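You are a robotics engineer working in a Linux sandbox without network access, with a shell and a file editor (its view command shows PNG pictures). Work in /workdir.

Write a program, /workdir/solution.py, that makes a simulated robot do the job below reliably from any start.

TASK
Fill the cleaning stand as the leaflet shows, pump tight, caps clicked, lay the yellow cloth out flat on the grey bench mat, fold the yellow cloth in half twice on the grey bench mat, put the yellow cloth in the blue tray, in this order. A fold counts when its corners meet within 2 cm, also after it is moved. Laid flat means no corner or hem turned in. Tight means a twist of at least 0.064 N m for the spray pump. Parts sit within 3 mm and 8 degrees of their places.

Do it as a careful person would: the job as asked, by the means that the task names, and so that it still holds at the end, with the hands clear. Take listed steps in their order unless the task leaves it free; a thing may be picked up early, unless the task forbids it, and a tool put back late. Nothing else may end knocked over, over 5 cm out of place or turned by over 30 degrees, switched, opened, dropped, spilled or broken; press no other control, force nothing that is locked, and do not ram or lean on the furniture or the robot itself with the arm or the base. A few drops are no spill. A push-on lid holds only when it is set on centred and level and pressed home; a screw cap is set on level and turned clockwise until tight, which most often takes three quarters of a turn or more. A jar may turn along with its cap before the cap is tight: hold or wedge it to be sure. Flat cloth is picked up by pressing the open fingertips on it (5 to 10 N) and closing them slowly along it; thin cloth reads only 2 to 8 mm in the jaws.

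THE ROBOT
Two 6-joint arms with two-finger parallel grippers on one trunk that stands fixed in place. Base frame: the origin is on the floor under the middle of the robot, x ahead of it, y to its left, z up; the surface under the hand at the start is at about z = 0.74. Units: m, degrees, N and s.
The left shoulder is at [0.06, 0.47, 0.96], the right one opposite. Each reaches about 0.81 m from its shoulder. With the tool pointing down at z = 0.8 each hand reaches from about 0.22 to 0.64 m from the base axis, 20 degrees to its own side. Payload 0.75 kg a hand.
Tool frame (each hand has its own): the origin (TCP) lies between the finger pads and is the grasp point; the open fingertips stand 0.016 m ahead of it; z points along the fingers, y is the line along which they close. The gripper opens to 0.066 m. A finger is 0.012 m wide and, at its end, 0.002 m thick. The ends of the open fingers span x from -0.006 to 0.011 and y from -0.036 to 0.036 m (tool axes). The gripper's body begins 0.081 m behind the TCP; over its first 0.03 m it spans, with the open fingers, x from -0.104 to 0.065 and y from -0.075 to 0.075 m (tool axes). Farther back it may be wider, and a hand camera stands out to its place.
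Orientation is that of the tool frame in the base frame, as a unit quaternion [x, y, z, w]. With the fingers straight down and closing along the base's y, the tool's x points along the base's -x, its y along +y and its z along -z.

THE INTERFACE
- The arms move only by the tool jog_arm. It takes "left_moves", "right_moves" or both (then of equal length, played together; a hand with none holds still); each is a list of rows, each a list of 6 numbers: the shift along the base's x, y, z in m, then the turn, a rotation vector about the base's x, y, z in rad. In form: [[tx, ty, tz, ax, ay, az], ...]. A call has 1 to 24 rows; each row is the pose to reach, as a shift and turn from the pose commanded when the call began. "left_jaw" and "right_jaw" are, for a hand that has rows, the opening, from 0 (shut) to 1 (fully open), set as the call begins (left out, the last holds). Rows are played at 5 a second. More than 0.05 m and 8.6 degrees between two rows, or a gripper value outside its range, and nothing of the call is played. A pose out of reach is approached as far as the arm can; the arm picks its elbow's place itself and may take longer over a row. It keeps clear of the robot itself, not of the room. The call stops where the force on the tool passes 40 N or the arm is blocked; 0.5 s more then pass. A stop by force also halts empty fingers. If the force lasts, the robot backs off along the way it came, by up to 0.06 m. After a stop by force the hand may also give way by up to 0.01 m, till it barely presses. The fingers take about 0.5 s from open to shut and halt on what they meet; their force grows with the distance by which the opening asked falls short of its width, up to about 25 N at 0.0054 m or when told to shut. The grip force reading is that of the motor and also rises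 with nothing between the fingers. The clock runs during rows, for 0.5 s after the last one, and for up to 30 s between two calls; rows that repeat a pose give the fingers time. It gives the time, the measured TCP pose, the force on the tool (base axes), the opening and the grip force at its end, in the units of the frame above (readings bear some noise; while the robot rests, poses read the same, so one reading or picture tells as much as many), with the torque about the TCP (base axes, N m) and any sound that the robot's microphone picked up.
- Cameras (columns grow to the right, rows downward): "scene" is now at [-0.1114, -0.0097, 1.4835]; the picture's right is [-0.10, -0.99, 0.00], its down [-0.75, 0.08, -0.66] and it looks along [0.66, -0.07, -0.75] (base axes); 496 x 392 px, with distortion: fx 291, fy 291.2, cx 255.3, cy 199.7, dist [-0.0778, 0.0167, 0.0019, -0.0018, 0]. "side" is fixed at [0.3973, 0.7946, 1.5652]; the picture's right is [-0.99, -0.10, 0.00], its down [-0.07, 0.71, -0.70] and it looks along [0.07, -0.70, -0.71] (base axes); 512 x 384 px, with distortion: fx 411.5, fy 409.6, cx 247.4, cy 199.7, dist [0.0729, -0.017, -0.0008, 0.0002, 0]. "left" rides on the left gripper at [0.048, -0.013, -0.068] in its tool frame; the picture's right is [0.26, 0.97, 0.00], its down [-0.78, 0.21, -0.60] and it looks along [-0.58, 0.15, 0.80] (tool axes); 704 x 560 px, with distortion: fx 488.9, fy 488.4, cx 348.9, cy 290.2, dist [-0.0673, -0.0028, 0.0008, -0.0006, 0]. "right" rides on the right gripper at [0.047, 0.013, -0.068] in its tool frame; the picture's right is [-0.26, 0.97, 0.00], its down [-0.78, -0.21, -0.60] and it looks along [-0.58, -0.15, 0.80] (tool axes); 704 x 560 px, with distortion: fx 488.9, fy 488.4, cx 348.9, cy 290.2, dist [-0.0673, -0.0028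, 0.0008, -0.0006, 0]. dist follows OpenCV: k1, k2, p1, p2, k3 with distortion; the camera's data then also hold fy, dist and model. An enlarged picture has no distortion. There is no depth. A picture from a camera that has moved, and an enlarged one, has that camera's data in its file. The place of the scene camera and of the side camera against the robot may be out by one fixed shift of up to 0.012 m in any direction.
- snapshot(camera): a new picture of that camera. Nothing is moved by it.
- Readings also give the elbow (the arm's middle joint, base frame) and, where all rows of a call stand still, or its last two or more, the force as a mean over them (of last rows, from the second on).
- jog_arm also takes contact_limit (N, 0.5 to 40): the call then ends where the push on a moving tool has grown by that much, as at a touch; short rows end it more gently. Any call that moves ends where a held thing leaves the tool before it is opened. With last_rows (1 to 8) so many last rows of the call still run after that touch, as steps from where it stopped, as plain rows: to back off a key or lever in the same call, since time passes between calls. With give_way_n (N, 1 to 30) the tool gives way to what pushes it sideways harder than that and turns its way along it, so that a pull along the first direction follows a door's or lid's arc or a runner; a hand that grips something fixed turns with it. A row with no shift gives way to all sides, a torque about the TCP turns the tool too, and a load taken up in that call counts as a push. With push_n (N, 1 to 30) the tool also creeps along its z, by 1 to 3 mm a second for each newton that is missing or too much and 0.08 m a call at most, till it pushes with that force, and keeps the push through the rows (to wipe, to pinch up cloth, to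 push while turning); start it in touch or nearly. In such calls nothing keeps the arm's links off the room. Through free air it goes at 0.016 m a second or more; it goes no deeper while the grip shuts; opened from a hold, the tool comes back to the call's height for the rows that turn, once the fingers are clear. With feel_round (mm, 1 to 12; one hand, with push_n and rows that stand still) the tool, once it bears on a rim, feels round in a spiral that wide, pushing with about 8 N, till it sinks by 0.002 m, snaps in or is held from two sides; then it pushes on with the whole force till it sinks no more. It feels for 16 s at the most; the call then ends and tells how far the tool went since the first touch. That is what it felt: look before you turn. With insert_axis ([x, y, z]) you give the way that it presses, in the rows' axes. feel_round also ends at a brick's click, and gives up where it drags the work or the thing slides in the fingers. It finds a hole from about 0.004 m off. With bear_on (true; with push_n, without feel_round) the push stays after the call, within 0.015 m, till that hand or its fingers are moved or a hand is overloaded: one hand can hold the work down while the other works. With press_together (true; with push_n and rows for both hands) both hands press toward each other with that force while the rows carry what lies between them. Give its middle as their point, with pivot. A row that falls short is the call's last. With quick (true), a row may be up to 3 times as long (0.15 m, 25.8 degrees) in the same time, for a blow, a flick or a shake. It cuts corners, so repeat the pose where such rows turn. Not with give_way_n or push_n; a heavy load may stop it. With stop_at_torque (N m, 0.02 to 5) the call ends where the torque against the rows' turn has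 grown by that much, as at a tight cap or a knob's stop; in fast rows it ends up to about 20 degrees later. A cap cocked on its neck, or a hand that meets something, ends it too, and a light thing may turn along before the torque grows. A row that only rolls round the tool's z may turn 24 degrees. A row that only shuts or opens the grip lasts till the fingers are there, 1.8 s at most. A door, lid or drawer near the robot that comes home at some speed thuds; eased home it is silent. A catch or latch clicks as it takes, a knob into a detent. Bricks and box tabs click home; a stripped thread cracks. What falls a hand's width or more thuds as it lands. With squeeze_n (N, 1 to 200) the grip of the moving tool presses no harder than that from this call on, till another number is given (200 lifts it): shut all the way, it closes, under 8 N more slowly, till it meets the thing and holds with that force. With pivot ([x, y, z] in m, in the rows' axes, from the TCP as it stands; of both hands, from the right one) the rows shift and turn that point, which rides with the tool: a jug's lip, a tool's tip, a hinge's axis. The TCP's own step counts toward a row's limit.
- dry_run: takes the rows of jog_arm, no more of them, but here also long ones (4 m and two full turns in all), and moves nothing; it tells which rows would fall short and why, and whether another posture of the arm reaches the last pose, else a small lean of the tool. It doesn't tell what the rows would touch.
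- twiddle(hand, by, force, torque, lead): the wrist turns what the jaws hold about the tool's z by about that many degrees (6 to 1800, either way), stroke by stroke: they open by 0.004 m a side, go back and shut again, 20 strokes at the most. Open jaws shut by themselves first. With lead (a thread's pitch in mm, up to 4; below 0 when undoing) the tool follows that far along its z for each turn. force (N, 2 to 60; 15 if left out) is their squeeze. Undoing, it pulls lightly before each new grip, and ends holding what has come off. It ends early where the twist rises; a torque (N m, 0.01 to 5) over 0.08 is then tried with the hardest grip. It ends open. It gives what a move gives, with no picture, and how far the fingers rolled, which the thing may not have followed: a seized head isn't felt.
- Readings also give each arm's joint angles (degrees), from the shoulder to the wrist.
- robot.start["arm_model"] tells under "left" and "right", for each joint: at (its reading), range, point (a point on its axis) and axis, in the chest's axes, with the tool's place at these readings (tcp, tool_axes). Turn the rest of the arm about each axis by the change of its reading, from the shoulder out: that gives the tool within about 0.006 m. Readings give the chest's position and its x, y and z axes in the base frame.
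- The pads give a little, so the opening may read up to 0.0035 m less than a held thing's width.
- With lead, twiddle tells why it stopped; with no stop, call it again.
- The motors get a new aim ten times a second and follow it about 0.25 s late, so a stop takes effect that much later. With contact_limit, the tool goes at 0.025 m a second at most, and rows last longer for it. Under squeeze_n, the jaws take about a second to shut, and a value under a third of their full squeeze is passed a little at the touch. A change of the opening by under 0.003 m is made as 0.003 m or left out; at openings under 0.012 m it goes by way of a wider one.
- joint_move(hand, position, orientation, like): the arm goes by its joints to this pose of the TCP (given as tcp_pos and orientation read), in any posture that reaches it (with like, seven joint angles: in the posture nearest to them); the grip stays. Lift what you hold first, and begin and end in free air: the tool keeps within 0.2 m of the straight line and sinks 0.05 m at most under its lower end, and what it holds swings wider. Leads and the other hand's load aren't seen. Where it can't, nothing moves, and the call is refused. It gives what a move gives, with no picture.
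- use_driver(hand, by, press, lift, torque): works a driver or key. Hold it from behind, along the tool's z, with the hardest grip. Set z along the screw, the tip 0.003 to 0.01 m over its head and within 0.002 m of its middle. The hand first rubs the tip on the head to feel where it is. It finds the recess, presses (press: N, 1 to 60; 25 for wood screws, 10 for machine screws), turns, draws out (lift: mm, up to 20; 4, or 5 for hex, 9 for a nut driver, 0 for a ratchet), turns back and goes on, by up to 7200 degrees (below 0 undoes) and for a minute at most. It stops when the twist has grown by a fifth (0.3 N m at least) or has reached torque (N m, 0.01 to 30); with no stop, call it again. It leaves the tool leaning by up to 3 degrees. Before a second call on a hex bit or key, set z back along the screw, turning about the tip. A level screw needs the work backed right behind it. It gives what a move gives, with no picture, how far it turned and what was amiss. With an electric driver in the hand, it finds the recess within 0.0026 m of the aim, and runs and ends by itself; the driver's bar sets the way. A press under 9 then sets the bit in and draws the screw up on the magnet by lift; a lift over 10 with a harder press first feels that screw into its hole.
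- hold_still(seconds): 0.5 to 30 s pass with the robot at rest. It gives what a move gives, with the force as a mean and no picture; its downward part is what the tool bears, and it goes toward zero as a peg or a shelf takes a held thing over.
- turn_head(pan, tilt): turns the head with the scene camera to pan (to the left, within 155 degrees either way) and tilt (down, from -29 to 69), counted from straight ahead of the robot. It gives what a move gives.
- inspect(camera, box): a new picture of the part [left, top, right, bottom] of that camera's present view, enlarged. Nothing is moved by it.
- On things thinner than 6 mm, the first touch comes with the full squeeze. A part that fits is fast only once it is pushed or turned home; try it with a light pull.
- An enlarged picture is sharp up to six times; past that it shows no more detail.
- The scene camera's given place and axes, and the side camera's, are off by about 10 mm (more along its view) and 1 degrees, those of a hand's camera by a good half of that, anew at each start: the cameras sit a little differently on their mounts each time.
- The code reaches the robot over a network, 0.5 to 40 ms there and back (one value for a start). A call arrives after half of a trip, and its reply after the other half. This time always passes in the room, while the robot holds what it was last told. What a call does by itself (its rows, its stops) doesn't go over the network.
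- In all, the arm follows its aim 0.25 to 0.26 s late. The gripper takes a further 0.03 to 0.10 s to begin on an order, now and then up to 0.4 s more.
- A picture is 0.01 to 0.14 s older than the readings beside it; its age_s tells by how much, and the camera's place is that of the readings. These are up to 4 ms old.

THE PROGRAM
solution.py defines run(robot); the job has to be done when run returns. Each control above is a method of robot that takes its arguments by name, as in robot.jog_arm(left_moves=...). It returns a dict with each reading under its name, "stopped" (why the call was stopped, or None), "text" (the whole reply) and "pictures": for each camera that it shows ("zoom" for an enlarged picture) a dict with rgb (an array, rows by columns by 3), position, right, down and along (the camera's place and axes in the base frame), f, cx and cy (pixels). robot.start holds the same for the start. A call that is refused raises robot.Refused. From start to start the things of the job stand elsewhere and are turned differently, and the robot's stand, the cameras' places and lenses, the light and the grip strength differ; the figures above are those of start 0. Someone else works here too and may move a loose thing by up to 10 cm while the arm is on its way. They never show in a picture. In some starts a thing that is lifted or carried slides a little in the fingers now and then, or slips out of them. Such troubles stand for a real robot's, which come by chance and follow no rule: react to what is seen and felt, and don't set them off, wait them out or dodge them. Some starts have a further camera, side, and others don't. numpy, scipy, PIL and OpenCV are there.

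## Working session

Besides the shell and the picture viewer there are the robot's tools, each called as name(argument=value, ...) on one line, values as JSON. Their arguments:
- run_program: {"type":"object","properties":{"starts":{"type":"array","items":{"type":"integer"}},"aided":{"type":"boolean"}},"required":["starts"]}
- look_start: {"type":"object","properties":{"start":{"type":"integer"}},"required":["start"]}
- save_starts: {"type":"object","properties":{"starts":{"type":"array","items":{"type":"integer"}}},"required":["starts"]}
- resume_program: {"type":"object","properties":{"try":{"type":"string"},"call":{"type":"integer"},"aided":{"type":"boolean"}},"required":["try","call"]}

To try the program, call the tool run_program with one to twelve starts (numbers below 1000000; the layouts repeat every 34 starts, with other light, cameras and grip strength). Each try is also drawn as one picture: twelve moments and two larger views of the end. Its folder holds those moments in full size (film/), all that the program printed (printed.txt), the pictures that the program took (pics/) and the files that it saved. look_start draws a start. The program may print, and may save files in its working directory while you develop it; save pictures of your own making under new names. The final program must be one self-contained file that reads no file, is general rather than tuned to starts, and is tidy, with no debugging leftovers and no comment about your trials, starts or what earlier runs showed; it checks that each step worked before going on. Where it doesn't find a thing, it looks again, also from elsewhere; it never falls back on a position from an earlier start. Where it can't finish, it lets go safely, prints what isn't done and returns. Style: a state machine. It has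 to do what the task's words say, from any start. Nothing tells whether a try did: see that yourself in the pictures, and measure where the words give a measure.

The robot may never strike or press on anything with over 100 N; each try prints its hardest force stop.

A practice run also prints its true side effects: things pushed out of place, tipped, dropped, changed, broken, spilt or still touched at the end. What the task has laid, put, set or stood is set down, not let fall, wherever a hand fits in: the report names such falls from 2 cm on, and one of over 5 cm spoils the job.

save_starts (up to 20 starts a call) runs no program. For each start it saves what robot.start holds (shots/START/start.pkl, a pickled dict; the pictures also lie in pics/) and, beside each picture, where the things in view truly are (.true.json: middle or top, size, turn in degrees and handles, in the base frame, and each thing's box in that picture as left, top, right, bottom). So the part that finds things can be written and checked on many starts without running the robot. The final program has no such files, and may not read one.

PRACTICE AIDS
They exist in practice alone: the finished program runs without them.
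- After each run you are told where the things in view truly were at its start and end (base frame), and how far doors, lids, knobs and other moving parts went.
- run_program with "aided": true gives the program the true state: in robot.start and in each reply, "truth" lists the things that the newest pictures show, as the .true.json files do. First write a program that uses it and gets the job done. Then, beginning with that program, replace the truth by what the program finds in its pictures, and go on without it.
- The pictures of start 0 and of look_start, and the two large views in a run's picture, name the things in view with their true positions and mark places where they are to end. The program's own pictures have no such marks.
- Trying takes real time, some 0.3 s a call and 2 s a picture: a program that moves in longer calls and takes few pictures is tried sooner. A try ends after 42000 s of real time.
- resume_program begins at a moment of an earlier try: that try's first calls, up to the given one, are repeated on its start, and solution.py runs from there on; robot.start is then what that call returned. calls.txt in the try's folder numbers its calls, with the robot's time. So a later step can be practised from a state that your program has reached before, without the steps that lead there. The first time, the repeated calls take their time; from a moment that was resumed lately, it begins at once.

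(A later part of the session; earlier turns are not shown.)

```bash
cd /workdir/dev; PYTHONPATH=.:$PYTHONPATH timeout 300 python3 /tmp/w3.py 2>&1 | cut -c1-170 | head -42; grep -n "def view" -A32 ../parts/p40_arm.py | head -70
```

```text
045 527:26           0.73/0.73(-3,1) 0.73/0.51(-3,1) 0.73/0.57(-3,1) 0.73/0.35(-3,1) 0.73/0.25(-3,1) 0.2s
036 147:324 spread   0.65/0.31(1,0) 0.65/0.20(1,0) 0.65/0.23(1,0) 0.65/0.19(1,0) 0.65/0.00(1,0) 0.1s
036 147:505 spread   0.75/0.41(1,-1) 0.75/0.29(1,-1) 0.75/0.24(1,-1) 0.75/0.22(1,-1) 0.75/0.02(1,-1) 0.2s
036 147:666 stow d   0.65/0.41(1,0) 0.65/0.52(1,0) 0.65/0.21(1,0) 0.65/0.27(1,0) 0.65/0.12(1,0) 0.2s
036 180:341 spread   0.55/0.44(-3,-1) 0.55/0.19(-4,-1) 0.55/0.41(-4,-1) 0.55/0.27(-4,-1) 0.55/0.26(-4,-1) 0.2s
036 180:722 stow d   0.61/0.53(-3,-1) 0.61/0.22(-2,0) 0.61/0.54(11,-1) 0.61/0.28(-2,0) 0.61/0.00(-2,0) 0.2s
036 212:330 spread   0.57/0.73(7,2) 0.57/0.21(7,4) 0.57/0.53(22,2) 0.57/0.38(7,4) 0.57/0.00(7,4) 0.2s
036 212:377 spread   0.57/0.75(7,2) 0.57/0.20(7,4) 0.57/0.53(22,2) 0.57/0.39(7,4) 0.57/0.00(7,4) 0.2s
036 212:499 spread   0.57/0.73(7,2) 0.57/0.23(6,4) 0.57/0.61(22,2) 0.57/0.41(6,4) 0.57/0.15(6,4) 0.2s
036 212:601 stow d   0.63/0.63(7,2) 0.63/0.18(7,4) 0.63/0.54(22,2) 0.63/0.40(7,4) 0.63/0.22(7,4) 0.2s
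036 229:564 spread   0.63/0.61(-7,0) 0.63/0.25(-7,0) 0.63/0.55(7,0) 0.63/0.34(-7,0) 0.63/0.00(-7,0) 0.2s
036 243:299 spread   0.68/0.67(-2,0) 0.68/0.52(-3,-1) 0.68/0.49(-3,-1) 0.68/0.30(-3,-1) 0.68/0.14(-3,-1) 0.2s
036 243:368 spread   0.66/0.66(-2,0) 0.66/0.49(-3,-1) 0.66/0.48(-3,-1) 0.66/0.28(-3,-1) 0.66/0.28(-3,-1) 0.2s
036 243:544 spread   0.63/0.64(-2,0) 0.63/0.49(-3,-1) 0.63/0.48(-3,-1) 0.63/0.30(-3,-1) 0.63/0.00(-3,-1) 0.2s
036 243:646 stow d   0.47/0.58(-2,0) 0.47/0.56(-97,0) 0.47/0.54(12,0) 0.47/0.20(-6,-2) 0.47/0.01(-6,-2) 0.2s
036 250:271 spread   0.43/0.75(-4,5) 0.43/0.31(-99,5) 0.43/0.56(10,5) 0.43/0.28(-2,2) 0.43/0.21(-2,2) 0.2s
036 250:391 stow d   0.58/0.60(-4,5) 0.58/0.29(-1,4) 0.58/0.58(10,5) 0.58/0.19(-1,4) 0.58/0.01(-1,4) 0.2s
036 250:591 stow d   0.69/0.70(-4,5) 0.69/0.33(-1,5) 0.69/0.68(10,5) 0.69/0.21(-1,5) 0.69/0.41(-1,5) 0.2s
036 86:276 spread    0.49/0.35(-9,0) 0.49/0.07(-9,0) 0.49/0.28(-9,0) 0.49/0.20(-9,0) 0.49/0.11(-9,0) 0.2s
036 86:586 spread    0.45/0.27(-9,1) 0.45/0.09(-9,1) 0.45/0.26(-9,1) 0.45/0.16(-9,1) 0.45/0.09(-9,1) 0.2s
043 207:566 stow d   0.38/0.50(-5,5) 0.38/0.26(-100,5) 0.38/0.54(9,5) 0.38/0.18(-13,9) 0.38/0.31(4,-19) 0.2s
043 229:358 spread   0.63/0.57(-8,1) 0.63/0.43(-8,1) 0.63/0.49(-8,1) 0.63/0.35(-8,1) 0.63/0.32(-8,1) 0.2s
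043 229:746 stow d   0.74/0.59(-10,3) 0.74/0.50(-10,3) 0.74/0.56(-10,3) 0.74/0.43(-10,3) 0.74/0.28(-10,3) 0.2s
043 260:391 spread   0.60/0.56(4,4) 0.60/0.24(5,3) 0.60/0.44(5,3) 0.60/0.30(5,3) 0.60/0.15(5,3) 0.2s
043 260:546 spread   0.59/0.64(4,4) 0.59/0.26(5,3) 0.59/0.50(19,4) 0.59/0.27(5,3) 0.59/0.01(5,3) 0.2s
043 260:665 spread   0.58/0.61(4,4) 0.58/0.24(6,3) 0.58/0.41(6,3) 0.58/0.27(6,3) 0.58/0.00(6,3) 0.2s
043 260:698 spread   0.49/0.60(4,4) 0.49/0.36(2,3) 0.49/0.40(19,4) 0.49/0.23(2,3) 0.49/0.00(2,3) 0.2s
043 260:894 stow d   0.60/0.59(4,4) 0.60/0.46(3,5) 0.60/0.59(19,4) 0.60/0.27(3,5) 0.60/0.06(3,5) 0.2s
043 262:304 spread   0.66/0.65(-1,0) 0.66/0.49(-1,0) 0.66/0.47(-1,0) 0.66/0.36(-1,0) 0.66/0.21(-1,0) 0.2s
043 262:409 stow d   0.67/0.64(-1,0) 0.67/0.54(-10,0) 0.67/0.58(13,0) 0.67/0.17(-10,0) 0.67/0.00(-10,0) 0.2s
043 262:713 stow d   0.62/0.63(-10,0) 0.62/0.53(-105,0) 0.62/0.86(4,0) 0.62/0.22(-10,0) 0.62/0.06(-10,0) 0.2s
043 262:906 stow d   0.68/0.64(-10,0) 0.68/0.56(-1,0) 0.68/0.84(4,0) 0.68/0.19(-1,0) 0.68/0.14(-1,0) 0.2s
043 266:767 stow d   0.67/0.62(1,6) 0.67/0.50(0,7) 0.67/0.54(0,7) 0.67/0.29(0,7) 0.67/0.19(0,7) 0.2s
043 267:364 spread   0.59/0.24(4,6) 0.59/0.12(4,6) 0.59/0.22(4,6) 0.59/0.14(4,6) 0.59/0.03(4,6) 0.2s
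043 267:668 stow d   0.53/0.62(4,6) 0.53/0.51(-90,6) 0.53/0.57(19,6) 0.53/0.31(3,7) 0.53/0.04(3,7) 0.2s
043 270:383 stow d   0.63/0.64(-4,0) 0.63/0.51(-4,0) 0.63/0.54(10,0) 0.63/0.29(-4,0) 0.63/0.14(-4,0) 0.2s
043 271:256 spread   0.59/0.62(-4,0) 0.59/0.44(-4,-1) 0.59/0.43(-4,-1) 0.59/0.28(-4,-1) 0.59/0.18(-4,-1) 0.2s
043 271:552 stow d   0.54/0.54(-4,0) 0.54/0.53(-99,0) 0.54/0.49(10,0) 0.54/0.21(-7,-1) 0.54/0.44(-4,-10) 0.2s
043 278:472 spread   0.61/0.40(0,0) 0.61/0.12(0,0) 0.61/0.38(0,0) 0.61/0.20(0,0) 0.61/0.10(0,0) 0.2s
043 278:574 stow d   0.55/0.64(-3,2) 0.55/0.16(0,1) 0.55/0.57(11,2) 0.55/0.20(0,1) 0.55/0.22(0,1) 0.2s
170:    def view(self, camera, around=None, margin=0.0):
171-        """A new picture, or the part of it around some points, enlarged, with a margin in metres."""
172-        if around is None:
173-            picture = self.lens[camera] = self.call("snapshot", camera=camera)["pictures"][camera]
174-        else:
175-            whole, points = self.placed(camera, self.lens[camera]), np.reshape(around, (-1, 3))
176-            pixels = whole.project(points)
177-            half = np.ptp(pixels, axis=0) / 2 + margin / whole.pixel_size(points.mean(0))
178-            half = whole.size * np.clip((half / whole.size).max(), 1 / 12, 0.5)
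179-            middle = np.clip((pixels.min(0) + pixels.max(0)) / 2, half, whole.size - half)
180-            box = np.rint(np.r_[middle - half, middle + half]).astype(int).tolist()
181-            picture = self.call("inspect", camera=camera, box=box)["pictures"]["zoom"]
182-        view = self.placed(camera, picture)
183-        view.postures, view.greys = {hand: (arm.q, arm.width) for hand, arm in self.arms.items()}, self.greys
184-        self.hide_arms(view)
185-        return view
186-
187-    def placed(self, camera, picture):
188-        basis = given_pose(picture) if camera == "scene" else self.arms[camera].q
189-        return View(picture, camera, basis, self.calibration.camera_pose(camera, basis))
190-
191-    def hide_arms(self, view):
192-        pieces = []
193-        for hand, (q, width) in view.postures.items():
194-            pieces += arm_pieces(hand, q + self.calibration.offsets(hand), width)[:6 if hand == view.camera else None]
195-        hide_pieces(view, [piece - UP * self.calibration.rise for piece in pieces])
196-
197-
198-def looking_at(hand, place, yaw, target):
199-    """The tool pose at this place whose camera has the target between and above the fingers."""
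200-    pose = Pose(place, tool_down(yaw))
201-    for _ in range(3):
202-        camera = pose * CAMERA_MOUNT[hand]
```

```bash
cd /workdir; cp out/final.py solution.py; cp -r parts parts_046; md5sum solution.py; python3 -c "import ast;ast.parse(open('solution.py').read())"; grep -nE "probe|open\(|pickle|truth|debug" solution.py | head
```

```text
0b689b8d3fd13ca0bfb9c9fd4322c1ca  solution.py
851:        probe = points[:, None] + rays[:, None] * np.maximum(steps, 0.001)[..., None]
852:        return (np.hypot(probe[..., 0], probe[..., 1]) < self.radius_at(probe[..., 2]) - 0.25 * MM).any(1)
```

run_program(starts=[531,533,536,537,541,545,560,574,578,588])

```text
start 531: the program ran to its end; ended at 1843 s after 1261 calls; force stops 0; side effects: none; picture: runs/046_start531/film.png
truly, at the start (base frame, m): spray bottle middle [0.458, 0.434, 0.781], turned 69.0 degrees; swab tube middle [0.41, 0.085, 0.778], turned 170.0 degrees; dust blower middle [0.359, 0.23, 0.799], turned 121.0 degrees; dust brush middle [0.315, 0.431, 0.799], turned -98.0 degrees; spray pump middle [0.44, 0.293, 0.753], turned 76.0 degrees; blue cap middle [0.313, 0.082, 0.751], turned 124.0 degrees; green cap middle [0.53, 0.078, 0.748], turned -59.0 degrees; yellow cloth middle [0.456, -0.045, 0.758], its own corners [[0.434, 0.046, 0.743], [0.491, -0.033, 0.743], [0.564, -0.149, 0.763], [0.328, -0.043, 0.743]], 35% lying open; grey bench mat top [0.595, 0.03, 0.74], turned -90.0 degrees; care tray top [0.445, -0.282, 0.744], turned -90.0 degrees; blue tray middle [0.445, -0.282, 0.751], turned -90.0 degrees; drilled block middle [0.311, 0.402, 0.772], turned -98.0 degrees; leaflet middle [0.735, 0.274, 0.873], turned -82.0 degrees
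truly, at the end (base frame, m): spray bottle middle [0.549, 0.357, 0.786], turned 13.0 degrees; swab tube middle [0.549, 0.273, 0.783], turned 121.0 degrees; dust blower middle [0.548, 0.226, 0.804], turned -131.0 degrees; dust brush middle [0.549, 0.309, 0.8], turned -158.0 degrees; spray pump middle [0.549, 0.357, 0.803], turned -125.0 degrees; blue cap middle [0.549, 0.357, 0.841], turned -178.0 degrees; green cap middle [0.549, 0.273, 0.819], turned -141.0 degrees; yellow cloth middle [0.448, -0.276, 0.756], its own corners [[0.517, -0.351, 0.763], [0.518, -0.351, 0.752], [0.507, -0.352, 0.748], [0.5, -0.348, 0.778]], 27% lying open; grey bench mat top [0.595, 0.03, 0.74], turned -90.0 degrees; care tray top [0.445, -0.282, 0.744], turned -90.0 degrees; phone frame middle [0.345, 0.645, 0.756], turned -90.0 degrees; drilled block middle [0.311, 0.402, 0.772], turned -98.0 degrees; glass back middle [0.45, 0.645, 0.753], turned -90.0 degrees; large parts board middle [0.463, 0.645, 0.746], turned -90.0 degrees; thumb nut middle [0.385, 0.807, 0.751], turned -90.0 degrees; blue tray middle [0.445, -0.282, 0.751], turned -90.0 degrees
After fold 1 the corners lie within 11 mm of each other.
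After fold 2 the corners lie within 19 mm of each other.
After fold 1 the corners lie within 16 mm of each other.
After fold 2 the corners lie within 28 mm of each other.
After fold 1 the corners lie within 20 mm of each other.
After fold 1 the corners lie within 14 mm of each other.
After fold 2 the corners lie within 18 mm of each other.
Trouble in spread: the move was stopped: stopped in row 4 (left hand): the held thing left the tool; the commanded pose is now the measured one.
After fold 1 the corners lie within 18 mm of each other.
Trouble in spread: the move was stopped: a pose was out of reach.
After fold 1 the corners lie within 14 mm of each other.
After fold 2 the corners lie within 16 mm of each other.
After fold 2 the corners lie within 15 mm of each other.
The job is done.

start 533: the program ran to its end; ended at 490 s after 354 calls; force stops 0; side effects: none; picture: runs/046_start533/film.png
truly, at the start (base frame, m): spray bottle middle [0.446, 0.171, 0.781], turned 177.0 degrees; swab tube middle [0.447, 0.224, 0.778], turned 171.0 degrees; dust blower middle [0.511, 0.417, 0.799], turned 139.0 degrees; dust brush middle [0.302, 0.427, 0.799], turned -95.0 degrees; spray pump middle [0.358, 0.069, 0.753], turned 88.0 degrees; blue cap middle [0.382, 0.308, 0.751], turned -134.0 degrees; green cap middle [0.472, 0.328, 0.748], turned 168.0 degrees; yellow cloth middle [0.454, -0.029, 0.763], its own corners [[0.425, 0.052, 0.743], [0.48, -0.029, 0.743], [0.575, -0.106, 0.753], [0.34, -0.008, 0.749]], 23% lying open; grey bench mat top [0.595, 0.03, 0.74], turned -90.0 degrees; care tray top [0.445, -0.282, 0.744], turned -90.0 degrees; drilled block middle [0.299, 0.397, 0.772], turned -95.0 degrees; blue tray middle [0.445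, -0.282, 0.751], turned -90.0 degrees
truly, at the end (base frame, m): spray bottle middle [0.549, 0.357, 0.786], turned 140.0 degrees; swab tube middle [0.549, 0.273, 0.783], turned 127.0 degrees; dust blower middle [0.549, 0.228, 0.804], turned 85.0 degrees; dust brush middle [0.549, 0.309, 0.8], turned -155.0 degrees; spray pump middle [0.549, 0.357, 0.803], turned -157.0 degrees; blue cap middle [0.549, 0.357, 0.841], turned -117.0 degrees; green cap middle [0.549, 0.273, 0.819], turned 113.0 degrees; yellow cloth middle [0.443, -0.287, 0.756], its own corners [[0.503, -0.358, 0.774], [0.502, -0.355, 0.747], [0.517, -0.356, 0.752], [0.516, -0.358, 0.764]], 27% lying open; grey bench mat top [0.595, 0.03, 0.74], turned -90.0 degrees; care tray top [0.445, -0.282, 0.744], turned -90.0 degrees; phone frame middle [0.345, 0.645, 0.756], turned -90.0 degrees; drilled block middle [0.3, 0.397, 0.772], turned -96.0 degrees; glass back middle [0.45, 0.645, 0.753], turned -90.0 degrees; large parts board middle [0.463, 0.645, 0.746], turned -90.0 degrees; thumb nut middle [0.385, 0.807, 0.751], turned -90.0 degrees; blue tray middle [0.445, -0.282, 0.751], turned -90.0 degrees
After fold 1 the corners lie within 11 mm of each other.
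After fold 2 the corners lie within 13 mm of each other.
After fold 2 the corners lie within 17 mm of each other.
The job is done.

start 536: the program ran to its end; ended at 3054 s after 2063 calls; force stops 0; side effects: none; picture: runs/046_start536/film.png
truly, at the start (base frame, m): spray bottle middle [0.454, 0.207, 0.781], turned 131.0 degrees; swab tube middle [0.566, 0.357, 0.778], turned -167.0 degrees; dust blower middle [0.387, 0.308, 0.799], turned -44.0 degrees; dust brush middle [0.324, 0.214, 0.799], turned -67.0 degrees; spray pump middle [0.364, -0.045, 0.751], turned 54.0 degrees; blue cap middle [0.58, 0.047, 0.751], turned -124.0 degrees; green cap middle [0.512, 0.335, 0.748], turned -121.0 degrees; yellow cloth middle [0.412, -0.145, 0.758], its own corners [[0.388, -0.04, 0.743], [0.44, -0.132, 0.743], [0.532, -0.231, 0.76], [0.281, -0.167, 0.743]], 37% lying open; grey bench mat top [0.595, -0.07, 0.74], turned -90.0 degrees; care tray top [0.445, -0.382, 0.744], turned -90.0 degrees; drilled block middle [0.336, 0.187, 0.772], turned -67.0 degrees
truly, at the end (base frame, m): spray bottle middle [0.549, 0.257, 0.786], turned 117.0 degrees; swab tube middle [0.549, 0.173, 0.783], turned 121.0 degrees; dust blower middle [0.549, 0.128, 0.804], turned 88.0 degrees; dust brush middle [0.549, 0.209, 0.8], turned -102.0 degrees; spray pump middle [0.549, 0.257, 0.803], turned -130.0 degrees; blue cap middle [0.549, 0.257, 0.841], turned -100.0 degrees; green cap middle [0.549, 0.173, 0.819], turned -50.0 degrees; yellow cloth middle [0.436, -0.377, 0.756], its own corners [[0.497, -0.45, 0.749], [0.498, -0.449, 0.772], [0.514, -0.442, 0.761], [0.51, -0.445, 0.752]], 27% lying open; grey bench mat top [0.595, -0.07, 0.74],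 turned -90.0 degrees; care tray top [0.445, -0.384, 0.744], turned -90.0 degrees; phone frame middle [0.345, 0.545, 0.756], turned -90.0 degrees; thumb nut middle [0.385, 0.707, 0.751], turned -90.0 degrees; glass back middle [0.45, 0.545, 0.753], turned -90.0 degrees; large parts board middle [0.464, 0.545, 0.746], turned -90.0 degrees; press bar middle [0.313, 0.795, 0.756], turned -90.0 degrees; blue tray middle [0.445, -0.384, 0.751], turned -90.0 degrees
Trouble in mount: the swab tube is not in its place.
Trouble in fetch: the green cap is not where it was.
Trouble in fetch: no grip on the green cap is within reach.
Trouble in fetch: no grip on the green cap is within reach.
After fold 1 the corners lie within 6 mm of each other.
After fold 2 the corners lie within 20 mm of each other.
Trouble in unfold: the move was stopped: stopped in row 7 (right hand): the held thing left the tool; the commanded pose is now the measured one.
After fold 1 the corners lie within 6 mm of each other.
After fold 2 the corners lie within 16 mm of each other.
After fold 2 the corners lie within 21 mm of each other.
After fold 1 the corners lie within 10 mm of each other.
After fold 2 the corners lie within 21 mm of each other.
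After fold 1 the corners lie within 12 mm of each other.
After fold 2 the corners lie within 18 mm of each other.
After fold 1 the corners lie within 11 mm of each other.
After fold 2 the corners lie within 19 mm of each other.
After fold 1 the corners lie within 11 mm of each other.
After fold 2 the corners lie within 20 mm of each other.
Trouble in unfold: the move was stopped: stopped in row 3 (right hand): the held thing left the tool; the commanded pose is now the measured one.
After fold 2 the corners lie within 16 mm of each other.
After fold 2 the corners lie within 24 mm of each other.
Trouble in unfold: the move was stopped: stopped in row 4 (right hand): the held thing left the tool; the commanded pose is now the measured one.
After fold 2 the corners lie within 32 mm of each other.
After fold 1 the corners lie within 7 mm of each other.
After fold 2 the corners lie within 16 mm of each other.
After fold 2 the corners lie within 21 mm of each other.
After fold 1 the corners lie within 10 mm of each other.
After fold 2 the corners lie within 15 mm of each other.
After fold 2 the corners lie within 16 mm of each other.
The job is done.

start 537: the program ran to its end; ended at 595 s after 412 calls; force stops 0; side effects: none; picture: runs/046_start537/film.png
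truly, at the start (base frame, m): spray bottle middle [0.513, 0.421, 0.781], turned 91.0 degrees; swab tube middle [0.465, 0.225, 0.778], turned -35.0 degrees; dust blower middle [0.383, 0.172, 0.799], turned -170.0 degrees; dust brush middle [0.314, 0.34, 0.799], turned -85.0 degrees; spray pump middle [0.421, 0.33, 0.753], turned 30.0 degrees; blue cap middle [0.336, 0.413, 0.751], turned -22.0 degrees; green cap middle [0.339, 0.111, 0.748], turned 26.0 degrees; yellow cloth middle [0.522, -0.089, 0.762], its own corners [[0.486, -0.01, 0.743], [0.55, -0.086, 0.743], [0.649, -0.161, 0.748], [0.433, -0.067, 0.757]], 25% lying open; grey bench mat top [0.595, -0.02, 0.74], turned -90.0 degrees; care tray top [0.445, -0.332, 0.744], turned -90.0 degrees; drilled block middle [0.317, 0.311, 0.772], turned -85.0 degrees; blue tray middle [0.445, -0.332, 0.751], turned -90.0 degrees
truly, at the end (base frame, m): spray bottle middle [0.549, 0.307, 0.786], turned 24.0 degrees; swab tube middle [0.549, 0.223, 0.783], turned -83.0 degrees; dust blower middle [0.549, 0.177, 0.804], turned -55.0 degrees; dust brush middle [0.549, 0.259, 0.8], turned -144.0 degrees; spray pump middle [0.549, 0.307, 0.803], turned 35.0 degrees; blue cap middle [0.549, 0.307, 0.841], turned 33.0 degrees; green cap middle [0.549, 0.223, 0.819], turned 39.0 degrees; yellow cloth middle [0.454, -0.331, 0.756], its own corners [[0.521, -0.404, 0.766], [0.521, -0.411, 0.753], [0.514, -0.411, 0.747], [0.506, -0.401, 0.774]], 27% lying open; grey bench mat top [0.595, -0.02, 0.74], turned -90.0 degrees; care tray top [0.445, -0.332, 0.744], turned -90.0 degrees; phone frame middle [0.345, 0.595, 0.756], turned -90.0 degrees; glass back middle [0.45, 0.595, 0.753], turned -90.0 degrees; large parts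 board middle [0.463, 0.595, 0.746], turned -90.0 degrees; thumb nut middle [0.385, 0.757, 0.751], turned -90.0 degrees; drilled block middle [0.317, 0.311, 0.772], turned -86.0 degrees; blue tray middle [0.445, -0.332, 0.751], turned -90.0 degrees
After fold 1 the corners lie within 12 mm of each other.
After fold 2 the corners lie within 14 mm of each other.
After fold 2 the corners lie within 16 mm of each other.
The job is done.

start 541: the program ran to its end; ended at 610 s after 448 calls; force stops 0; side effects: none; picture: runs/046_start541/film.png
truly, at the start (base frame, m): spray bottle middle [0.494, 0.034, 0.781], turned 177.0 degrees; swab tube middle [0.372, 0.11, 0.778], turned 160.0 degrees; dust blower middle [0.502, 0.323, 0.799], turned 58.0 degrees; dust brush middle [0.327, 0.299, 0.799], turned -85.0 degrees; spray pump middle [0.433, 0.209, 0.753], turned 6.0 degrees; blue cap middle [0.397, 0.329, 0.751], turned -37.0 degrees; green cap middle [0.421, 0.131, 0.748], turned -14.0 degrees; yellow cloth middle [0.464, -0.092, 0.759], its own corners [[0.436, -0.003, 0.743], [0.5, -0.077, 0.743], [0.57, -0.137, 0.767], [0.344, -0.084, 0.743]], 31% lying open; grey bench mat top [0.595, -0.07, 0.74], turned -90.0 degrees; care tray top [0.445, -0.382, 0.744], turned -90.0 degrees; drilled block middle [0.33, 0.269, 0.772], turned -85.0 degrees; leaflet middle [0.701, 0.197, 0.873], turned -100.0 degrees
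truly, at the end (base frame, m): spray bottle middle [0.549, 0.257, 0.786], turned 87.0 degrees; swab tube middle [0.549, 0.173, 0.783], turned 112.0 degrees; dust blower middle [0.548, 0.127, 0.804], turned 178.0 degrees; dust brush middle [0.549, 0.209, 0.8], turned -110.0 degrees; spray pump middle [0.549, 0.257, 0.803], turned 100.0 degrees; blue cap middle [0.549, 0.257, 0.841], turned 48.0 degrees; green cap middle [0.549, 0.173, 0.819], turned -25.0 degrees; yellow cloth middle [0.445, -0.377, 0.756], its own corners [[0.516, -0.447, 0.762], [0.516, -0.452, 0.751], [0.504, -0.453, 0.747], [0.502, -0.449, 0.772]], 26% lying open; grey bench mat top [0.595, -0.07, 0.74], turned -90.0 degrees; care tray top [0.445, -0.382, 0.744], turned -90.0 degrees; phone frame middle [0.345, 0.545, 0.756], turned -90.0 degrees; thumb nut middle [0.385, 0.707, 0.751], turned -90.0 degrees; glass back middle [0.45, 0.545, 0.753], turned -90.0 degrees; large parts board middle [0.463, 0.545, 0.746], turned -90.0 degrees; press bar middle [0.313, 0.795, 0.756], turned -90.0 degrees; blue tray middle [0.445, -0.382, 0.751], turned -90.0 degrees
After fold 1 the corners lie within 15 mm of each other.
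After fold 2 the corners lie within 13 mm of each other.
After fold 2 the corners lie within 14 mm of each other.
The job is done.

start 545: the program ran to its end; ended at 1710 s after 1162 calls; force stops 0; side effects: none; picture: runs/046_start545/film.png
truly, at the start (base frame, m): spray bottle middle [0.298, 0.083, 0.781], turned 149.0 degrees; swab tube middle [0.404, 0.227, 0.778], turned 73.0 degrees; dust blower middle [0.46, 0.429, 0.799], turned 62.0 degrees; dust brush middle [0.303, 0.318, 0.799], turned -71.0 degrees; spray pump middle [0.467, 0.322, 0.753], turned 69.0 degrees; blue cap middle [0.326, 0.399, 0.751], turned 64.0 degrees; green cap middle [0.376, 0.146, 0.748], turned -76.0 degrees; yellow cloth middle [0.427, -0.018, 0.76], its own corners [[0.426, 0.075, 0.743], [0.462, -0.027, 0.743], [0.49, -0.16, 0.743], [0.318, 0.014, 0.743]], 33% lying open; grey bench mat top [0.595, 0.03, 0.74], turned -90.0 degrees; care tray top [0.445, -0.282, 0.744], turned -90.0 degrees; drilled block middle [0.313, 0.29, 0.772], turned -71.0 degrees; blue tray middle [0.445, -0.282, 0.751], turned -90.0 degrees; leaflet middle [0.731, 0.169, 0.873], turned -92.0 degrees
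truly, at the end (base frame, m): spray bottle middle [0.549, 0.357, 0.786], turned 159.0 degrees; swab tube middle [0.549, 0.273, 0.783], turned 13.0 degrees; dust blower middle [0.548, 0.228, 0.804], turned 135.0 degrees; dust brush middle [0.55, 0.309, 0.8], turned -119.0 degrees; spray pump middle [0.549, 0.357, 0.803], turned -120.0 degrees; blue cap middle [0.549, 0.357, 0.841], turned 29.0 degrees; green cap middle [0.549, 0.273, 0.819], turned -106.0 degrees; yellow cloth middle [0.445, -0.28, 0.756], its own corners [[0.521, -0.349, 0.755], [0.514, -0.348, 0.767], [0.506, -0.352, 0.748], [0.521, -0.343, 0.75]], 27% lying open; grey bench mat top [0.595, 0.03, 0.74], turned -90.0 degrees; care tray top [0.445, -0.282, 0.744], turned -90.0 degrees; phone frame middle [0.345, 0.645, 0.756], turned -90.0 degrees; glass back middle [0.45, 0.645, 0.753], turned -90.0 degrees; large parts board middle [0.463, 0.645, 0.746], turned -90.0 degrees; drilled block middle [0.314, 0.289, 0.772], turned -71.0 degrees; thumb nut middle [0.385, 0.807, 0.751], turned -90.0 degrees; blue tray middle [0.445, -0.282, 0.751], turned -90.0 degrees
Trouble in spread: the cloth has slipped out of the fingers.
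After fold 1 the corners lie within 21 mm of each other.
After fold 1 the corners lie within 14 mm of each other.
After fold 2 the corners lie within 16 mm of each other.
After fold 2 the corners lie within 18 mm of each other.
After fold 1 the corners lie within 14 mm of each other.
After fold 2 the corners lie within 11 mm of each other.
After fold 2 the corners lie within 18 mm of each other.
After fold 1 the corners lie within 15 mm of each other.
After fold 2 the corners lie within 23 mm of each other.
After fold 1 the corners lie within 15 mm of each other.
After fold 2 the corners lie within 16 mm of each other.
After fold 2 the corners lie within 17 mm of each other.
The job is done.

start 560: the program ran to its end; ended at 798 s after 562 calls; force stops 2, the hardest at 40 N; side effects: none; picture: runs/046_start560/film.png
truly, at the start (base frame, m): spray bottle middle [0.403, 0.169, 0.781], turned -62.0 degrees; swab tube middle [0.44, 0.035, 0.778], turned 96.0 degrees; dust blower middle [0.542, 0.306, 0.799], turned 155.0 degrees; dust brush middle [0.357, 0.306, 0.799], turned -89.0 degrees; spray pump middle [0.436, 0.264, 0.753], turned 95.0 degrees; blue cap middle [0.467, 0.165, 0.751], turned 140.0 degrees; green cap middle [0.487, 0.1, 0.748], turned -77.0 degrees; yellow cloth middle [0.496, -0.118, 0.758], its own corners [[0.467, -0.024, 0.743], [0.532, -0.101, 0.743], [0.611, -0.211, 0.771], [0.37, -0.138, 0.743]], 37% lying open; grey bench mat top [0.645, -0.07, 0.74], turned -90.0 degrees; care tray top [0.495, -0.382, 0.744], turned -90.0 degrees; drilled block middle [0.357, 0.276, 0.772], turned -89.0 degrees; blue tray middle [0.495, -0.382, 0.751], turned -90.0 degrees
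truly, at the end (base frame, m): spray bottle middle [0.599, 0.257, 0.786], turned -46.0 degrees; swab tube middle [0.599, 0.173, 0.783], turned -180.0 degrees; dust blower middle [0.6, 0.127, 0.804], turned -73.0 degrees; dust brush middle [0.598, 0.209, 0.8], turned 152.0 degrees; spray pump middle [0.599, 0.257, 0.803], turned 57.0 degrees; blue cap middle [0.599, 0.257, 0.841], turned 152.0 degrees; green cap middle [0.599, 0.173, 0.819], turned -125.0 degrees; yellow cloth middle [0.494, -0.382, 0.756], its own corners [[0.559, -0.449, 0.748], [0.57, -0.449, 0.752], [0.574, -0.447, 0.758], [0.56, -0.446, 0.774]], 26% lying open; grey bench mat top [0.645, -0.07, 0.74], turned -90.0 degrees; care tray top [0.495, -0.382, 0.744], turned -90.0 degrees; phone frame middle [0.395, 0.545, 0.756], turned -90.0 degrees; thumb nut middle [0.435, 0.707, 0.751], turned -90.0 degrees; press bar middle [0.363, 0.795, 0.756], turned -90.0 degrees; glass back middle [0.5, 0.545, 0.753], turned -90.0 degrees; large parts board middle [0.513, 0.545, 0.746], turned -90.0 degrees; blue tray middle [0.495, -0.382, 0.751], turned -90.0 degrees
Trouble in tighten: the stroke was cut short.
Trouble in tighten: the stroke was cut short.
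Trouble in tighten: the stroke was cut short.
After fold 1 the corners lie within 9 mm of each other.
After fold 2 the corners lie within 19 mm of each other.
After fold 1 the corners lie within 14 mm of each other.
After fold 2 the corners lie within 16 mm of each other.
After fold 2 the corners lie within 16 mm of each other.
The job is done.

start 574: the program ran to its end; ended at 843 s after 590 calls; force stops 1, the hardest at 40 N; side effects: none; picture: runs/046_start574/film.png
truly, at the start (base frame, m): spray bottle middle [0.54, 0.237, 0.781], turned -68.0 degrees; swab tube middle [0.487, 0.278, 0.778], turned 22.0 degrees; dust blower middle [0.413, 0.303, 0.799], turned -177.0 degrees; dust brush middle [0.353, 0.21, 0.799], turned -67.0 degrees; spray pump middle [0.417, -0.051, 0.753], turned 148.0 degrees; blue cap middle [0.378, 0.051, 0.751], turned 1.0 degrees; green cap middle [0.392, 0.368, 0.748], turned -109.0 degrees; yellow cloth middle [0.576, -0.165, 0.758], its own corners [[0.55, -0.077, 0.743], [0.61, -0.152, 0.743], [0.696, -0.254, 0.743], [0.448, -0.176, 0.743]], 34% lying open; grey bench mat top [0.645, -0.07, 0.74], turned -90.0 degrees; care tray top [0.495, -0.382, 0.744], turned -90.0 degrees; drilled block middle [0.365, 0.183, 0.772], turned -67.0 degrees; blue tray middle [0.495, -0.382, 0.751], turned -90.0 degrees
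truly, at the end (base frame, m): spray bottle middle [0.599, 0.257, 0.786], turned -94.0 degrees; swab tube middle [0.599, 0.173, 0.783], turned 177.0 degrees; dust blower middle [0.599, 0.126, 0.804], turned -48.0 degrees; dust brush middle [0.599, 0.209, 0.8], turned -175.0 degrees; spray pump middle [0.599, 0.257, 0.803], turned 69.0 degrees; blue cap middle [0.599, 0.257, 0.841], turned 22.0 degrees; green cap middle [0.599, 0.173, 0.819], turned -153.0 degrees; yellow cloth middle [0.497, -0.38, 0.756], its own corners [[0.568, -0.453, 0.763], [0.566, -0.451, 0.756], [0.556, -0.454, 0.749], [0.553, -0.449, 0.777]], 27% lying open; grey bench mat top [0.645, -0.07, 0.74], turned -90.0 degrees; care tray top [0.495, -0.382, 0.744], turned -90.0 degrees; phone frame middle [0.395, 0.545, 0.756], turned -90.0 degrees; thumb nut middle [0.435, 0.707, 0.751], turned -90.0 degrees; press bar middle [0.363, 0.795, 0.756], turned -90.0 degrees; glass back middle [0.5, 0.545, 0.753], turned -90.0 degrees; blue tray middle [0.495, -0.382, 0.751], turned -90.0 degrees; large parts board middle [0.514, 0.545, 0.746], turned -90.0 degrees
Trouble in tighten: the stroke was cut short.
After fold 1 the corners lie within 12 mm of each other.
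After fold 2 the corners lie within 16 mm of each other.
After fold 2 the corners lie within 18 mm of each other.
Trouble in unfold: the move was stopped: stopped in row 3 (right hand): the held thing left the tool; the commanded pose is now the measured one.
After fold 2 the corners lie within 20 mm of each other.
After fold 1 the corners lie within 14 mm of each other.
After fold 2 the corners lie within 14 mm of each other.
After fold 2 the corners lie within 14 mm of each other.
The job is done.

start 578: the program ran to its end; ended at 528 s after 390 calls; force stops 0; side effects: none; picture: runs/046_start578/film.png
truly, at the start (base frame, m): spray bottle middle [0.444, 0.331, 0.781], turned 1.0 degrees; swab tube middle [0.392, 0.038, 0.778], turned 1.0 degrees; dust blower middle [0.558, 0.403, 0.799], turned -60.0 degrees; dust brush middle [0.359, 0.371, 0.799], turned -86.0 degrees; spray pump middle [0.477, 0.188, 0.753], turned -121.0 degrees; blue cap middle [0.47, 0.114, 0.751], turned -141.0 degrees; green cap middle [0.431, 0.275, 0.748], turned 163.0 degrees; yellow cloth middle [0.461, -0.034, 0.759], its own corners [[0.426, 0.045, 0.743], [0.494, -0.033, 0.743], [0.574, -0.146, 0.743], [0.344, -0.047, 0.743]], 35% lying open; grey bench mat top [0.645, -0.02, 0.74], turned -90.0 degrees; care tray top [0.495, -0.332, 0.744], turned -90.0 degrees; drilled block middle [0.362, 0.341, 0.772], turned -86.0 degrees; leaflet middle [0.767, 0.221, 0.873], turned -102.0 degrees
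truly, at the end (base frame, m): spray bottle middle [0.599, 0.307, 0.786], turned -3.0 degrees; swab tube middle [0.599, 0.223, 0.783], turned 102.0 degrees; dust blower middle [0.599, 0.177, 0.804], turned -13.0 degrees; dust brush middle [0.6, 0.259, 0.8], turned -160.0 degrees; spray pump middle [0.599, 0.307, 0.803], turned -131.0 degrees; blue cap middle [0.599, 0.307, 0.841], turned -104.0 degrees; green cap middle [0.599, 0.223, 0.819], turned 124.0 degrees; yellow cloth middle [0.492, -0.331, 0.756], its own corners [[0.552, -0.407, 0.77], [0.552, -0.403, 0.747], [0.565, -0.4, 0.752], [0.562, -0.403, 0.761]], 27% lying open; grey bench mat top [0.645, -0.02, 0.74], turned -90.0 degrees; care tray top [0.495, -0.332, 0.744], turned -90.0 degrees; phone frame middle [0.395, 0.595, 0.756], turned -90.0 degrees; drilled block middle [0.361, 0.341, 0.772], turned -85.0 degrees; glass back middle [0.5, 0.595, 0.753], turned -90.0 degrees; thumb nut middle [0.435, 0.757, 0.751], turned -90.0 degrees; large parts board middle [0.513, 0.595, 0.746], turned -90.0 degrees; press bar middle [0.363, 0.845, 0.756], turned -90.0 degrees
Trouble in tighten: the stroke was cut short.
Trouble in fetch: the fingers did not close on the green cap.
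After fold 1 the corners lie within 14 mm of each other.
After fold 2 the corners lie within 11 mm of each other.
After fold 2 the corners lie within 17 mm of each other.
The job is done.

start 588: the program ran to its end; ended at 3833 s after 2514 calls; force stops 0; side effects: care tray was pushed out of place; picture: runs/046_start588/film.png
truly, at the start (base frame, m): spray bottle middle [0.407, -0.151, 0.781], turned 90.0 degrees; swab tube middle [0.346, -0.009, 0.778], turned 175.0 degrees; dust blower middle [0.291, -0.055, 0.799], turned -78.0 degrees; dust brush middle [0.319, 0.206, 0.799], turned -103.0 degrees; spray pump middle [0.513, 0.239, 0.753], turned -179.0 degrees; blue cap middle [0.531, -0.099, 0.751], turned 111.0 degrees; green cap middle [0.401, 0.222, 0.748], turned 126.0 degrees; yellow cloth middle [0.481, -0.236, 0.761], its own corners [[0.46, -0.155, 0.743], [0.509, -0.239, 0.743], [0.593, -0.323, 0.751], [0.371, -0.202, 0.746]], 24% lying open; grey bench mat top [0.595, -0.17, 0.74], turned -90.0 degrees; care tray top [0.445, -0.482, 0.744], turned -90.0 degrees; drilled block middle [0.312, 0.176, 0.772], turned -103.0 degrees; blue tray middle [0.445, -0.482, 0.751], turned -90.0 degrees; leaflet middle [0.705, -0.081, 0.873], turned -90.0 degrees
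truly, at the end (base frame, m): spray bottle middle [0.55, 0.157, 0.786], turned 56.0 degrees; swab tube middle [0.549, 0.073, 0.783], turned -114.0 degrees; dust blower middle [0.548, 0.028, 0.804], turned 138.0 degrees; dust brush middle [0.549, 0.109, 0.8], turned -56.0 degrees; spray pump middle [0.55, 0.157, 0.803], turned 26.0 degrees; blue cap middle [0.55, 0.157, 0.841], turned 128.0 degrees; green cap middle [0.549, 0.073, 0.819], turned 80.0 degrees; yellow cloth middle [0.42, -0.065, 0.747], its own corners [[0.567, -0.211, 0.743], [0.508, 0.06, 0.75], [0.275, 0.077, 0.744], [0.292, -0.209, 0.744]], 84% lying open; grey bench mat top [0.595, -0.17, 0.74], turned -90.0 degrees; care tray top [0.396, -0.304, 0.744], turned -113.0 degrees; press bar middle [0.313, 0.695, 0.756], turned -90.0 degrees; phone frame middle [0.345, 0.445, 0.756], turned -90.0 degrees; thumb nut middle [0.385, 0.607, 0.751], turned -90.0 degrees; press parts board middle [0.353, 0.695, 0.746], turned -90.0 degrees; press pad middle [0.385, 0.757, 0.754], turned -90.0 degrees; glass back middle [0.45, 0.445, 0.753], turned -90.0 degrees
Trouble in tighten: the stroke was cut short.
After fold 1 the corners lie within 12 mm of each other.
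After fold 2 the corners lie within 5 mm of each other.
Trouble in spread: the cloth has slipped out of the fingers.
Trouble in spread: the move was stopped: stopped in row 3 (left hand): the held thing left the tool; the commanded pose is now the measured one.
Trouble in spread: the move was stopped: stopped in row 3 (right hand): the held thing left the tool; the commanded pose is now the measured one.
Trouble in spread: the move was stopped: stopped in row 3 (right hand): the held thing left the tool; the commanded pose is now the measured one.
Trouble in spread: the move was stopped: stopped in row 3 (left hand): the held thing left the tool; the commanded pose is now the measured one.
Trouble in spread: the move was stopped: stopped in row 3 (right hand): the held thing left the tool; the commanded pose is now the measured one.
Trouble in spread: the move was stopped: stopped in row 3 (left hand): the held thing left the tool; the commanded pose is now the measured one.
Trouble in spread: the move was stopped: stopped in row 3 (left hand): the held thing left the tool; the commanded pose is now the measured one.
Not done: lay the cloth out flat, fold the cloth, fold the cloth again, put the cloth in the tray.
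```

```bash
cd /workdir; python3 - <<'E'
import numpy as np, itertools
C={531:[[0.517,-0.351,0.763],[0.518,-0.351,0.752],[0.507,-0.352,0.748],[0.5,-0.348,0.778]],
533:[[0.503,-0.358,0.774],[0.502,-0.355,0.747],[0.517,-0.356,0.752],[0.516,-0.358,0.764]],
536:[[0.497,-0.45,0.749],[0.498,-0.449,0.772],[0.514,-0.442,0.761],[0.51,-0.445,0.752]],
537:[[0.521,-0.404,0.766],[0.521,-0.411,0.753],[0.514,-0.411,0.747],[0.506,-0.401,0.774]],
541:[[0.516,-0.447,0.762],[0.516,-0.452,0.751],[0.504,-0.453,0.747],[0.502,-0.449,0.772]],
545:[[0.521,-0.349,0.755],[0.514,-0.348,0.767],[0.506,-0.352,0.748],[0.521,-0.343,0.75]],
560:[[0.559,-0.449,0.748],[0.57,-0.449,0.752],[0.574,-0.447,0.758],[0.56,-0.446,0.774]],
574:[[0.568,-0.453,0.763],[0.566,-0.451,0.756],[0.556,-0.454,0.749],[0.553,-0.449,0.777]],
578:[[0.552,-0.407,0.77],[0.552,-0.403,0.747],[0.565,-0.4,0.752],[0.562,-0.403,0.761]]}
for k,c in C.items():
    c=np.array(c); d=c[:,None]-c[None]
    print(k,'xy %.1f'%(np.linalg.norm(d[...,:2],axis=-1).max()*1e3),'xyz %.1f'%(np.linalg.norm(d,axis=-1).max()*1e3))
E
ls runs/046_start588 runs/046_start588/film; ls runs/046_start588/pics | wc -l; cat runs/046_start588/printed.txt | head -30
```

```text
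531 xy 18.2 xyz 31.8
533 xy 15.0 xyz 27.2
536 xy 18.8 xyz 23.7
537 xy 18.0 xyz 29.9
541 xy 14.3 xyz 25.4
545 xy 17.5 xyz 21.0
560 xy 15.1 xyz 26.2
574 xy 15.5 xyz 28.6
578 xy 14.8 xyz 23.3
runs/046_start588:
calls.txt
film
film.png
pics
printed.txt
solution.py

runs/046_start588/film:
00_0s.png
01_529s.png
02_1274s.png
03_1798s.png
04_2343s.png
05_2622s.png
06_2932s.png
07_3214s.png
08_3467s.png
09_3612s.png
10_3748s.png
11_3833s.png
942
Trouble in tighten: the stroke was cut short.
After fold 1 the corners lie within 12 mm of each other.
After fold 2 the corners lie within 5 mm of each other.
Trouble in spread: the cloth has slipped out of the fingers.
Trouble in spread: the move was stopped: stopped in row 3 (left hand): the held thing left the tool; the commanded pose is now the measured one.
Trouble in spread: the move was stopped: stopped in row 3 (right hand): the held thing left the tool; the commanded pose is now the measured one.
Trouble in spread: the move was stopped: stopped in row 3 (right hand): the held thing left the tool; the commanded pose is now the measured one.
Trouble in spread: the move was stopped: stopped in row 3 (left hand): the held thing left the tool; the commanded pose is now the measured one.
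Trouble in spread: the move was stopped: stopped in row 3 (right hand): the held thing left the tool; the commanded pose is now the measured one.
Trouble in spread: the move was stopped: stopped in row 3 (left hand): the held thing left the tool; the commanded pose is now the measured one.
Trouble in spread: the move was stopped: stopped in row 3 (left hand): the held thing left the tool; the commanded pose is now the measured one.
Not done: lay the cloth out flat, fold the cloth, fold the cloth again, put the cloth in the tray.
```

View /workdir/runs/046_start588/film.png

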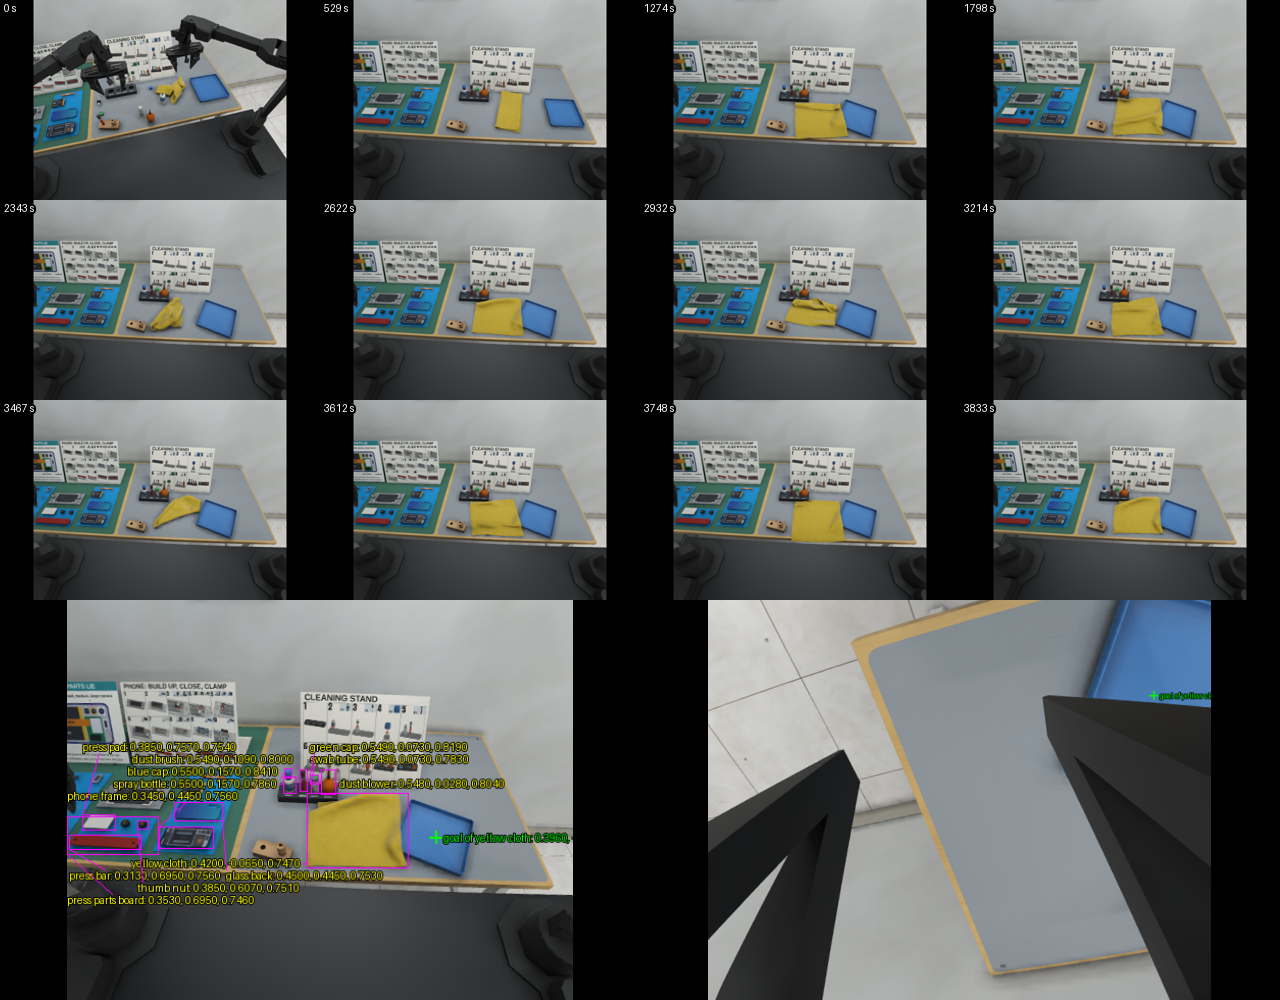

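```bash
cd /workdir/runs/046_start588; head -3 calls.txt | cut -c1-250; ls pics | head -8; python3 - <<'E'
import re
L=open('calls.txt').read().splitlines()
print(len(L))
for l in L[330:470]:
    print(l[:110])
E
```

```text
1 2.5 s joint_move
2 4.3 s joint_move
3 5.5 s turn_head
000_left.json
000_left.png
000_right.json
000_right.png
000_scene.json
000_scene.png
000_side.json
000_side.png
2514
331 443.1 s jog_arm
332 444.4 s jog_arm
333 445.5 s jog_arm
334 446.3 s jog_arm
335 447.0 s jog_arm
336 448.1 s jog_arm
337 449.7 s jog_arm
338 455.4 s jog_arm
339 456.8 s jog_arm
340 460.8 s jog_arm
341 461.7 s jog_arm
342 462.4 s jog_arm
343 463.4 s jog_arm
344 464.1 s jog_arm
345 464.8 s jog_arm
346 465.7 s jog_arm
347 468.4 s jog_arm
348 469.5 s jog_arm
349 475.0 s jog_arm
350 477.1 s jog_arm
351 478.3 s jog_arm
352 479.2 s jog_arm
353 480.3 s jog_arm
354 481.6 s jog_arm
355 485.8 s jog_arm
356 485.8 s snapshot
357 485.8 s inspect
358 485.9 s inspect
359 491.8 s jog_arm
360 491.8 s snapshot
361 491.9 s snapshot
362 493.0 s jog_arm
363 494.3 s jog_arm
364 495.5 s jog_arm
365 496.2 s jog_arm
366 497.6 s jog_arm
367 498.5 s jog_arm
368 500.2 s jog_arm
369 501.4 s jog_arm
370 506.7 s jog_arm
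371 509.0 s jog_arm
372 514.2 s jog_arm
373 514.2 s inspect
374 514.2 s snapshot
375 514.2 s snapshot
376 515.4 s jog_arm
377 515.4 s inspect
378 515.5 s snapshot
379 515.5 s snapshot
380 519.4 s jog_arm
381 520.6 s jog_arm
382 521.5 s jog_arm
383 522.6 s jog_arm
384 523.9 s jog_arm
385 528.5 s jog_arm
386 528.5 s snapshot
387 528.5 s inspect
388 528.6 s inspect
389 531.9 s jog_arm
390 531.9 s snapshot
391 534.3 s jog_arm
392 534.3 s snapshot
393 540.7 s jog_arm
394 545.0 s jog_arm
395 545.0 s snapshot
396 545.1 s snapshot
397 546.5 s jog_arm
398 547.9 s jog_arm
399 549.0 s jog_arm
400 549.7 s jog_arm
401 551.0 s jog_arm
402 552.1 s jog_arm
403 557.9 s jog_arm
404 559.5 s jog_arm
405 562.0 s jog_arm
406 562.0 s inspect
407 562.0 s snapshot
408 563.4 s jog_arm
409 563.4 s snapshot
410 566.2 s jog_arm
411 566.2 s snapshot
412 567.6 s jog_arm
413 567.6 s snapshot
414 567.6 s inspect
415 570.4 s jog_arm
416 570.4 s snapshot
417 570.4 s inspect
418 573.2 s jog_arm
419 574.3 s jog_arm
420 575.2 s jog_arm
421 576.4 s jog_arm
422 577.7 s jog_arm
423 582.0 s jog_arm
424 582.0 s snapshot
425 582.1 s inspect
426 582.1 s inspect
427 585.2 s jog_arm
428 585.2 s snapshot
429 587.8 s jog_arm
430 587.8 s snapshot
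431 589.0 s jog_arm
432 590.3 s jog_arm
433 591.4 s jog_arm
434 592.1 s jog_arm
435 593.7 s jog_arm
436 594.8 s jog_arm
437 596.1 s jog_arm
438 597.3 s jog_arm
439 600.0 s jog_arm
440 603.3 s jog_arm
441 608.6 s jog_arm
442 609.3 s jog_arm
443 610.5 s jog_arm
444 611.4 s jog_arm
445 612.5 s jog_arm
446 613.8 s jog_arm
447 616.1 s jog_arm
448 616.1 s snapshot
449 616.2 s inspect
450 618.8 s jog_arm
451 619.5 s jog_arm
452 620.8 s jog_arm
453 621.9 s jog_arm
454 622.6 s jog_arm
455 623.3 s jog_arm
456 624.0 s jog_arm
457 625.4 s jog_arm
458 627.9 s jog_arm
459 627.9 s snapshot
460 627.9 s inspect
461 628.0 s inspect
462 630.4 s jog_arm
463 630.4 s snapshot
464 631.5 s jog_arm
465 632.8 s jog_arm
466 634.0 s jog_arm
467 634.7 s jog_arm
468 636.3 s jog_arm
469 637.8 s jog_arm
470 643.5 s jog_arm
```

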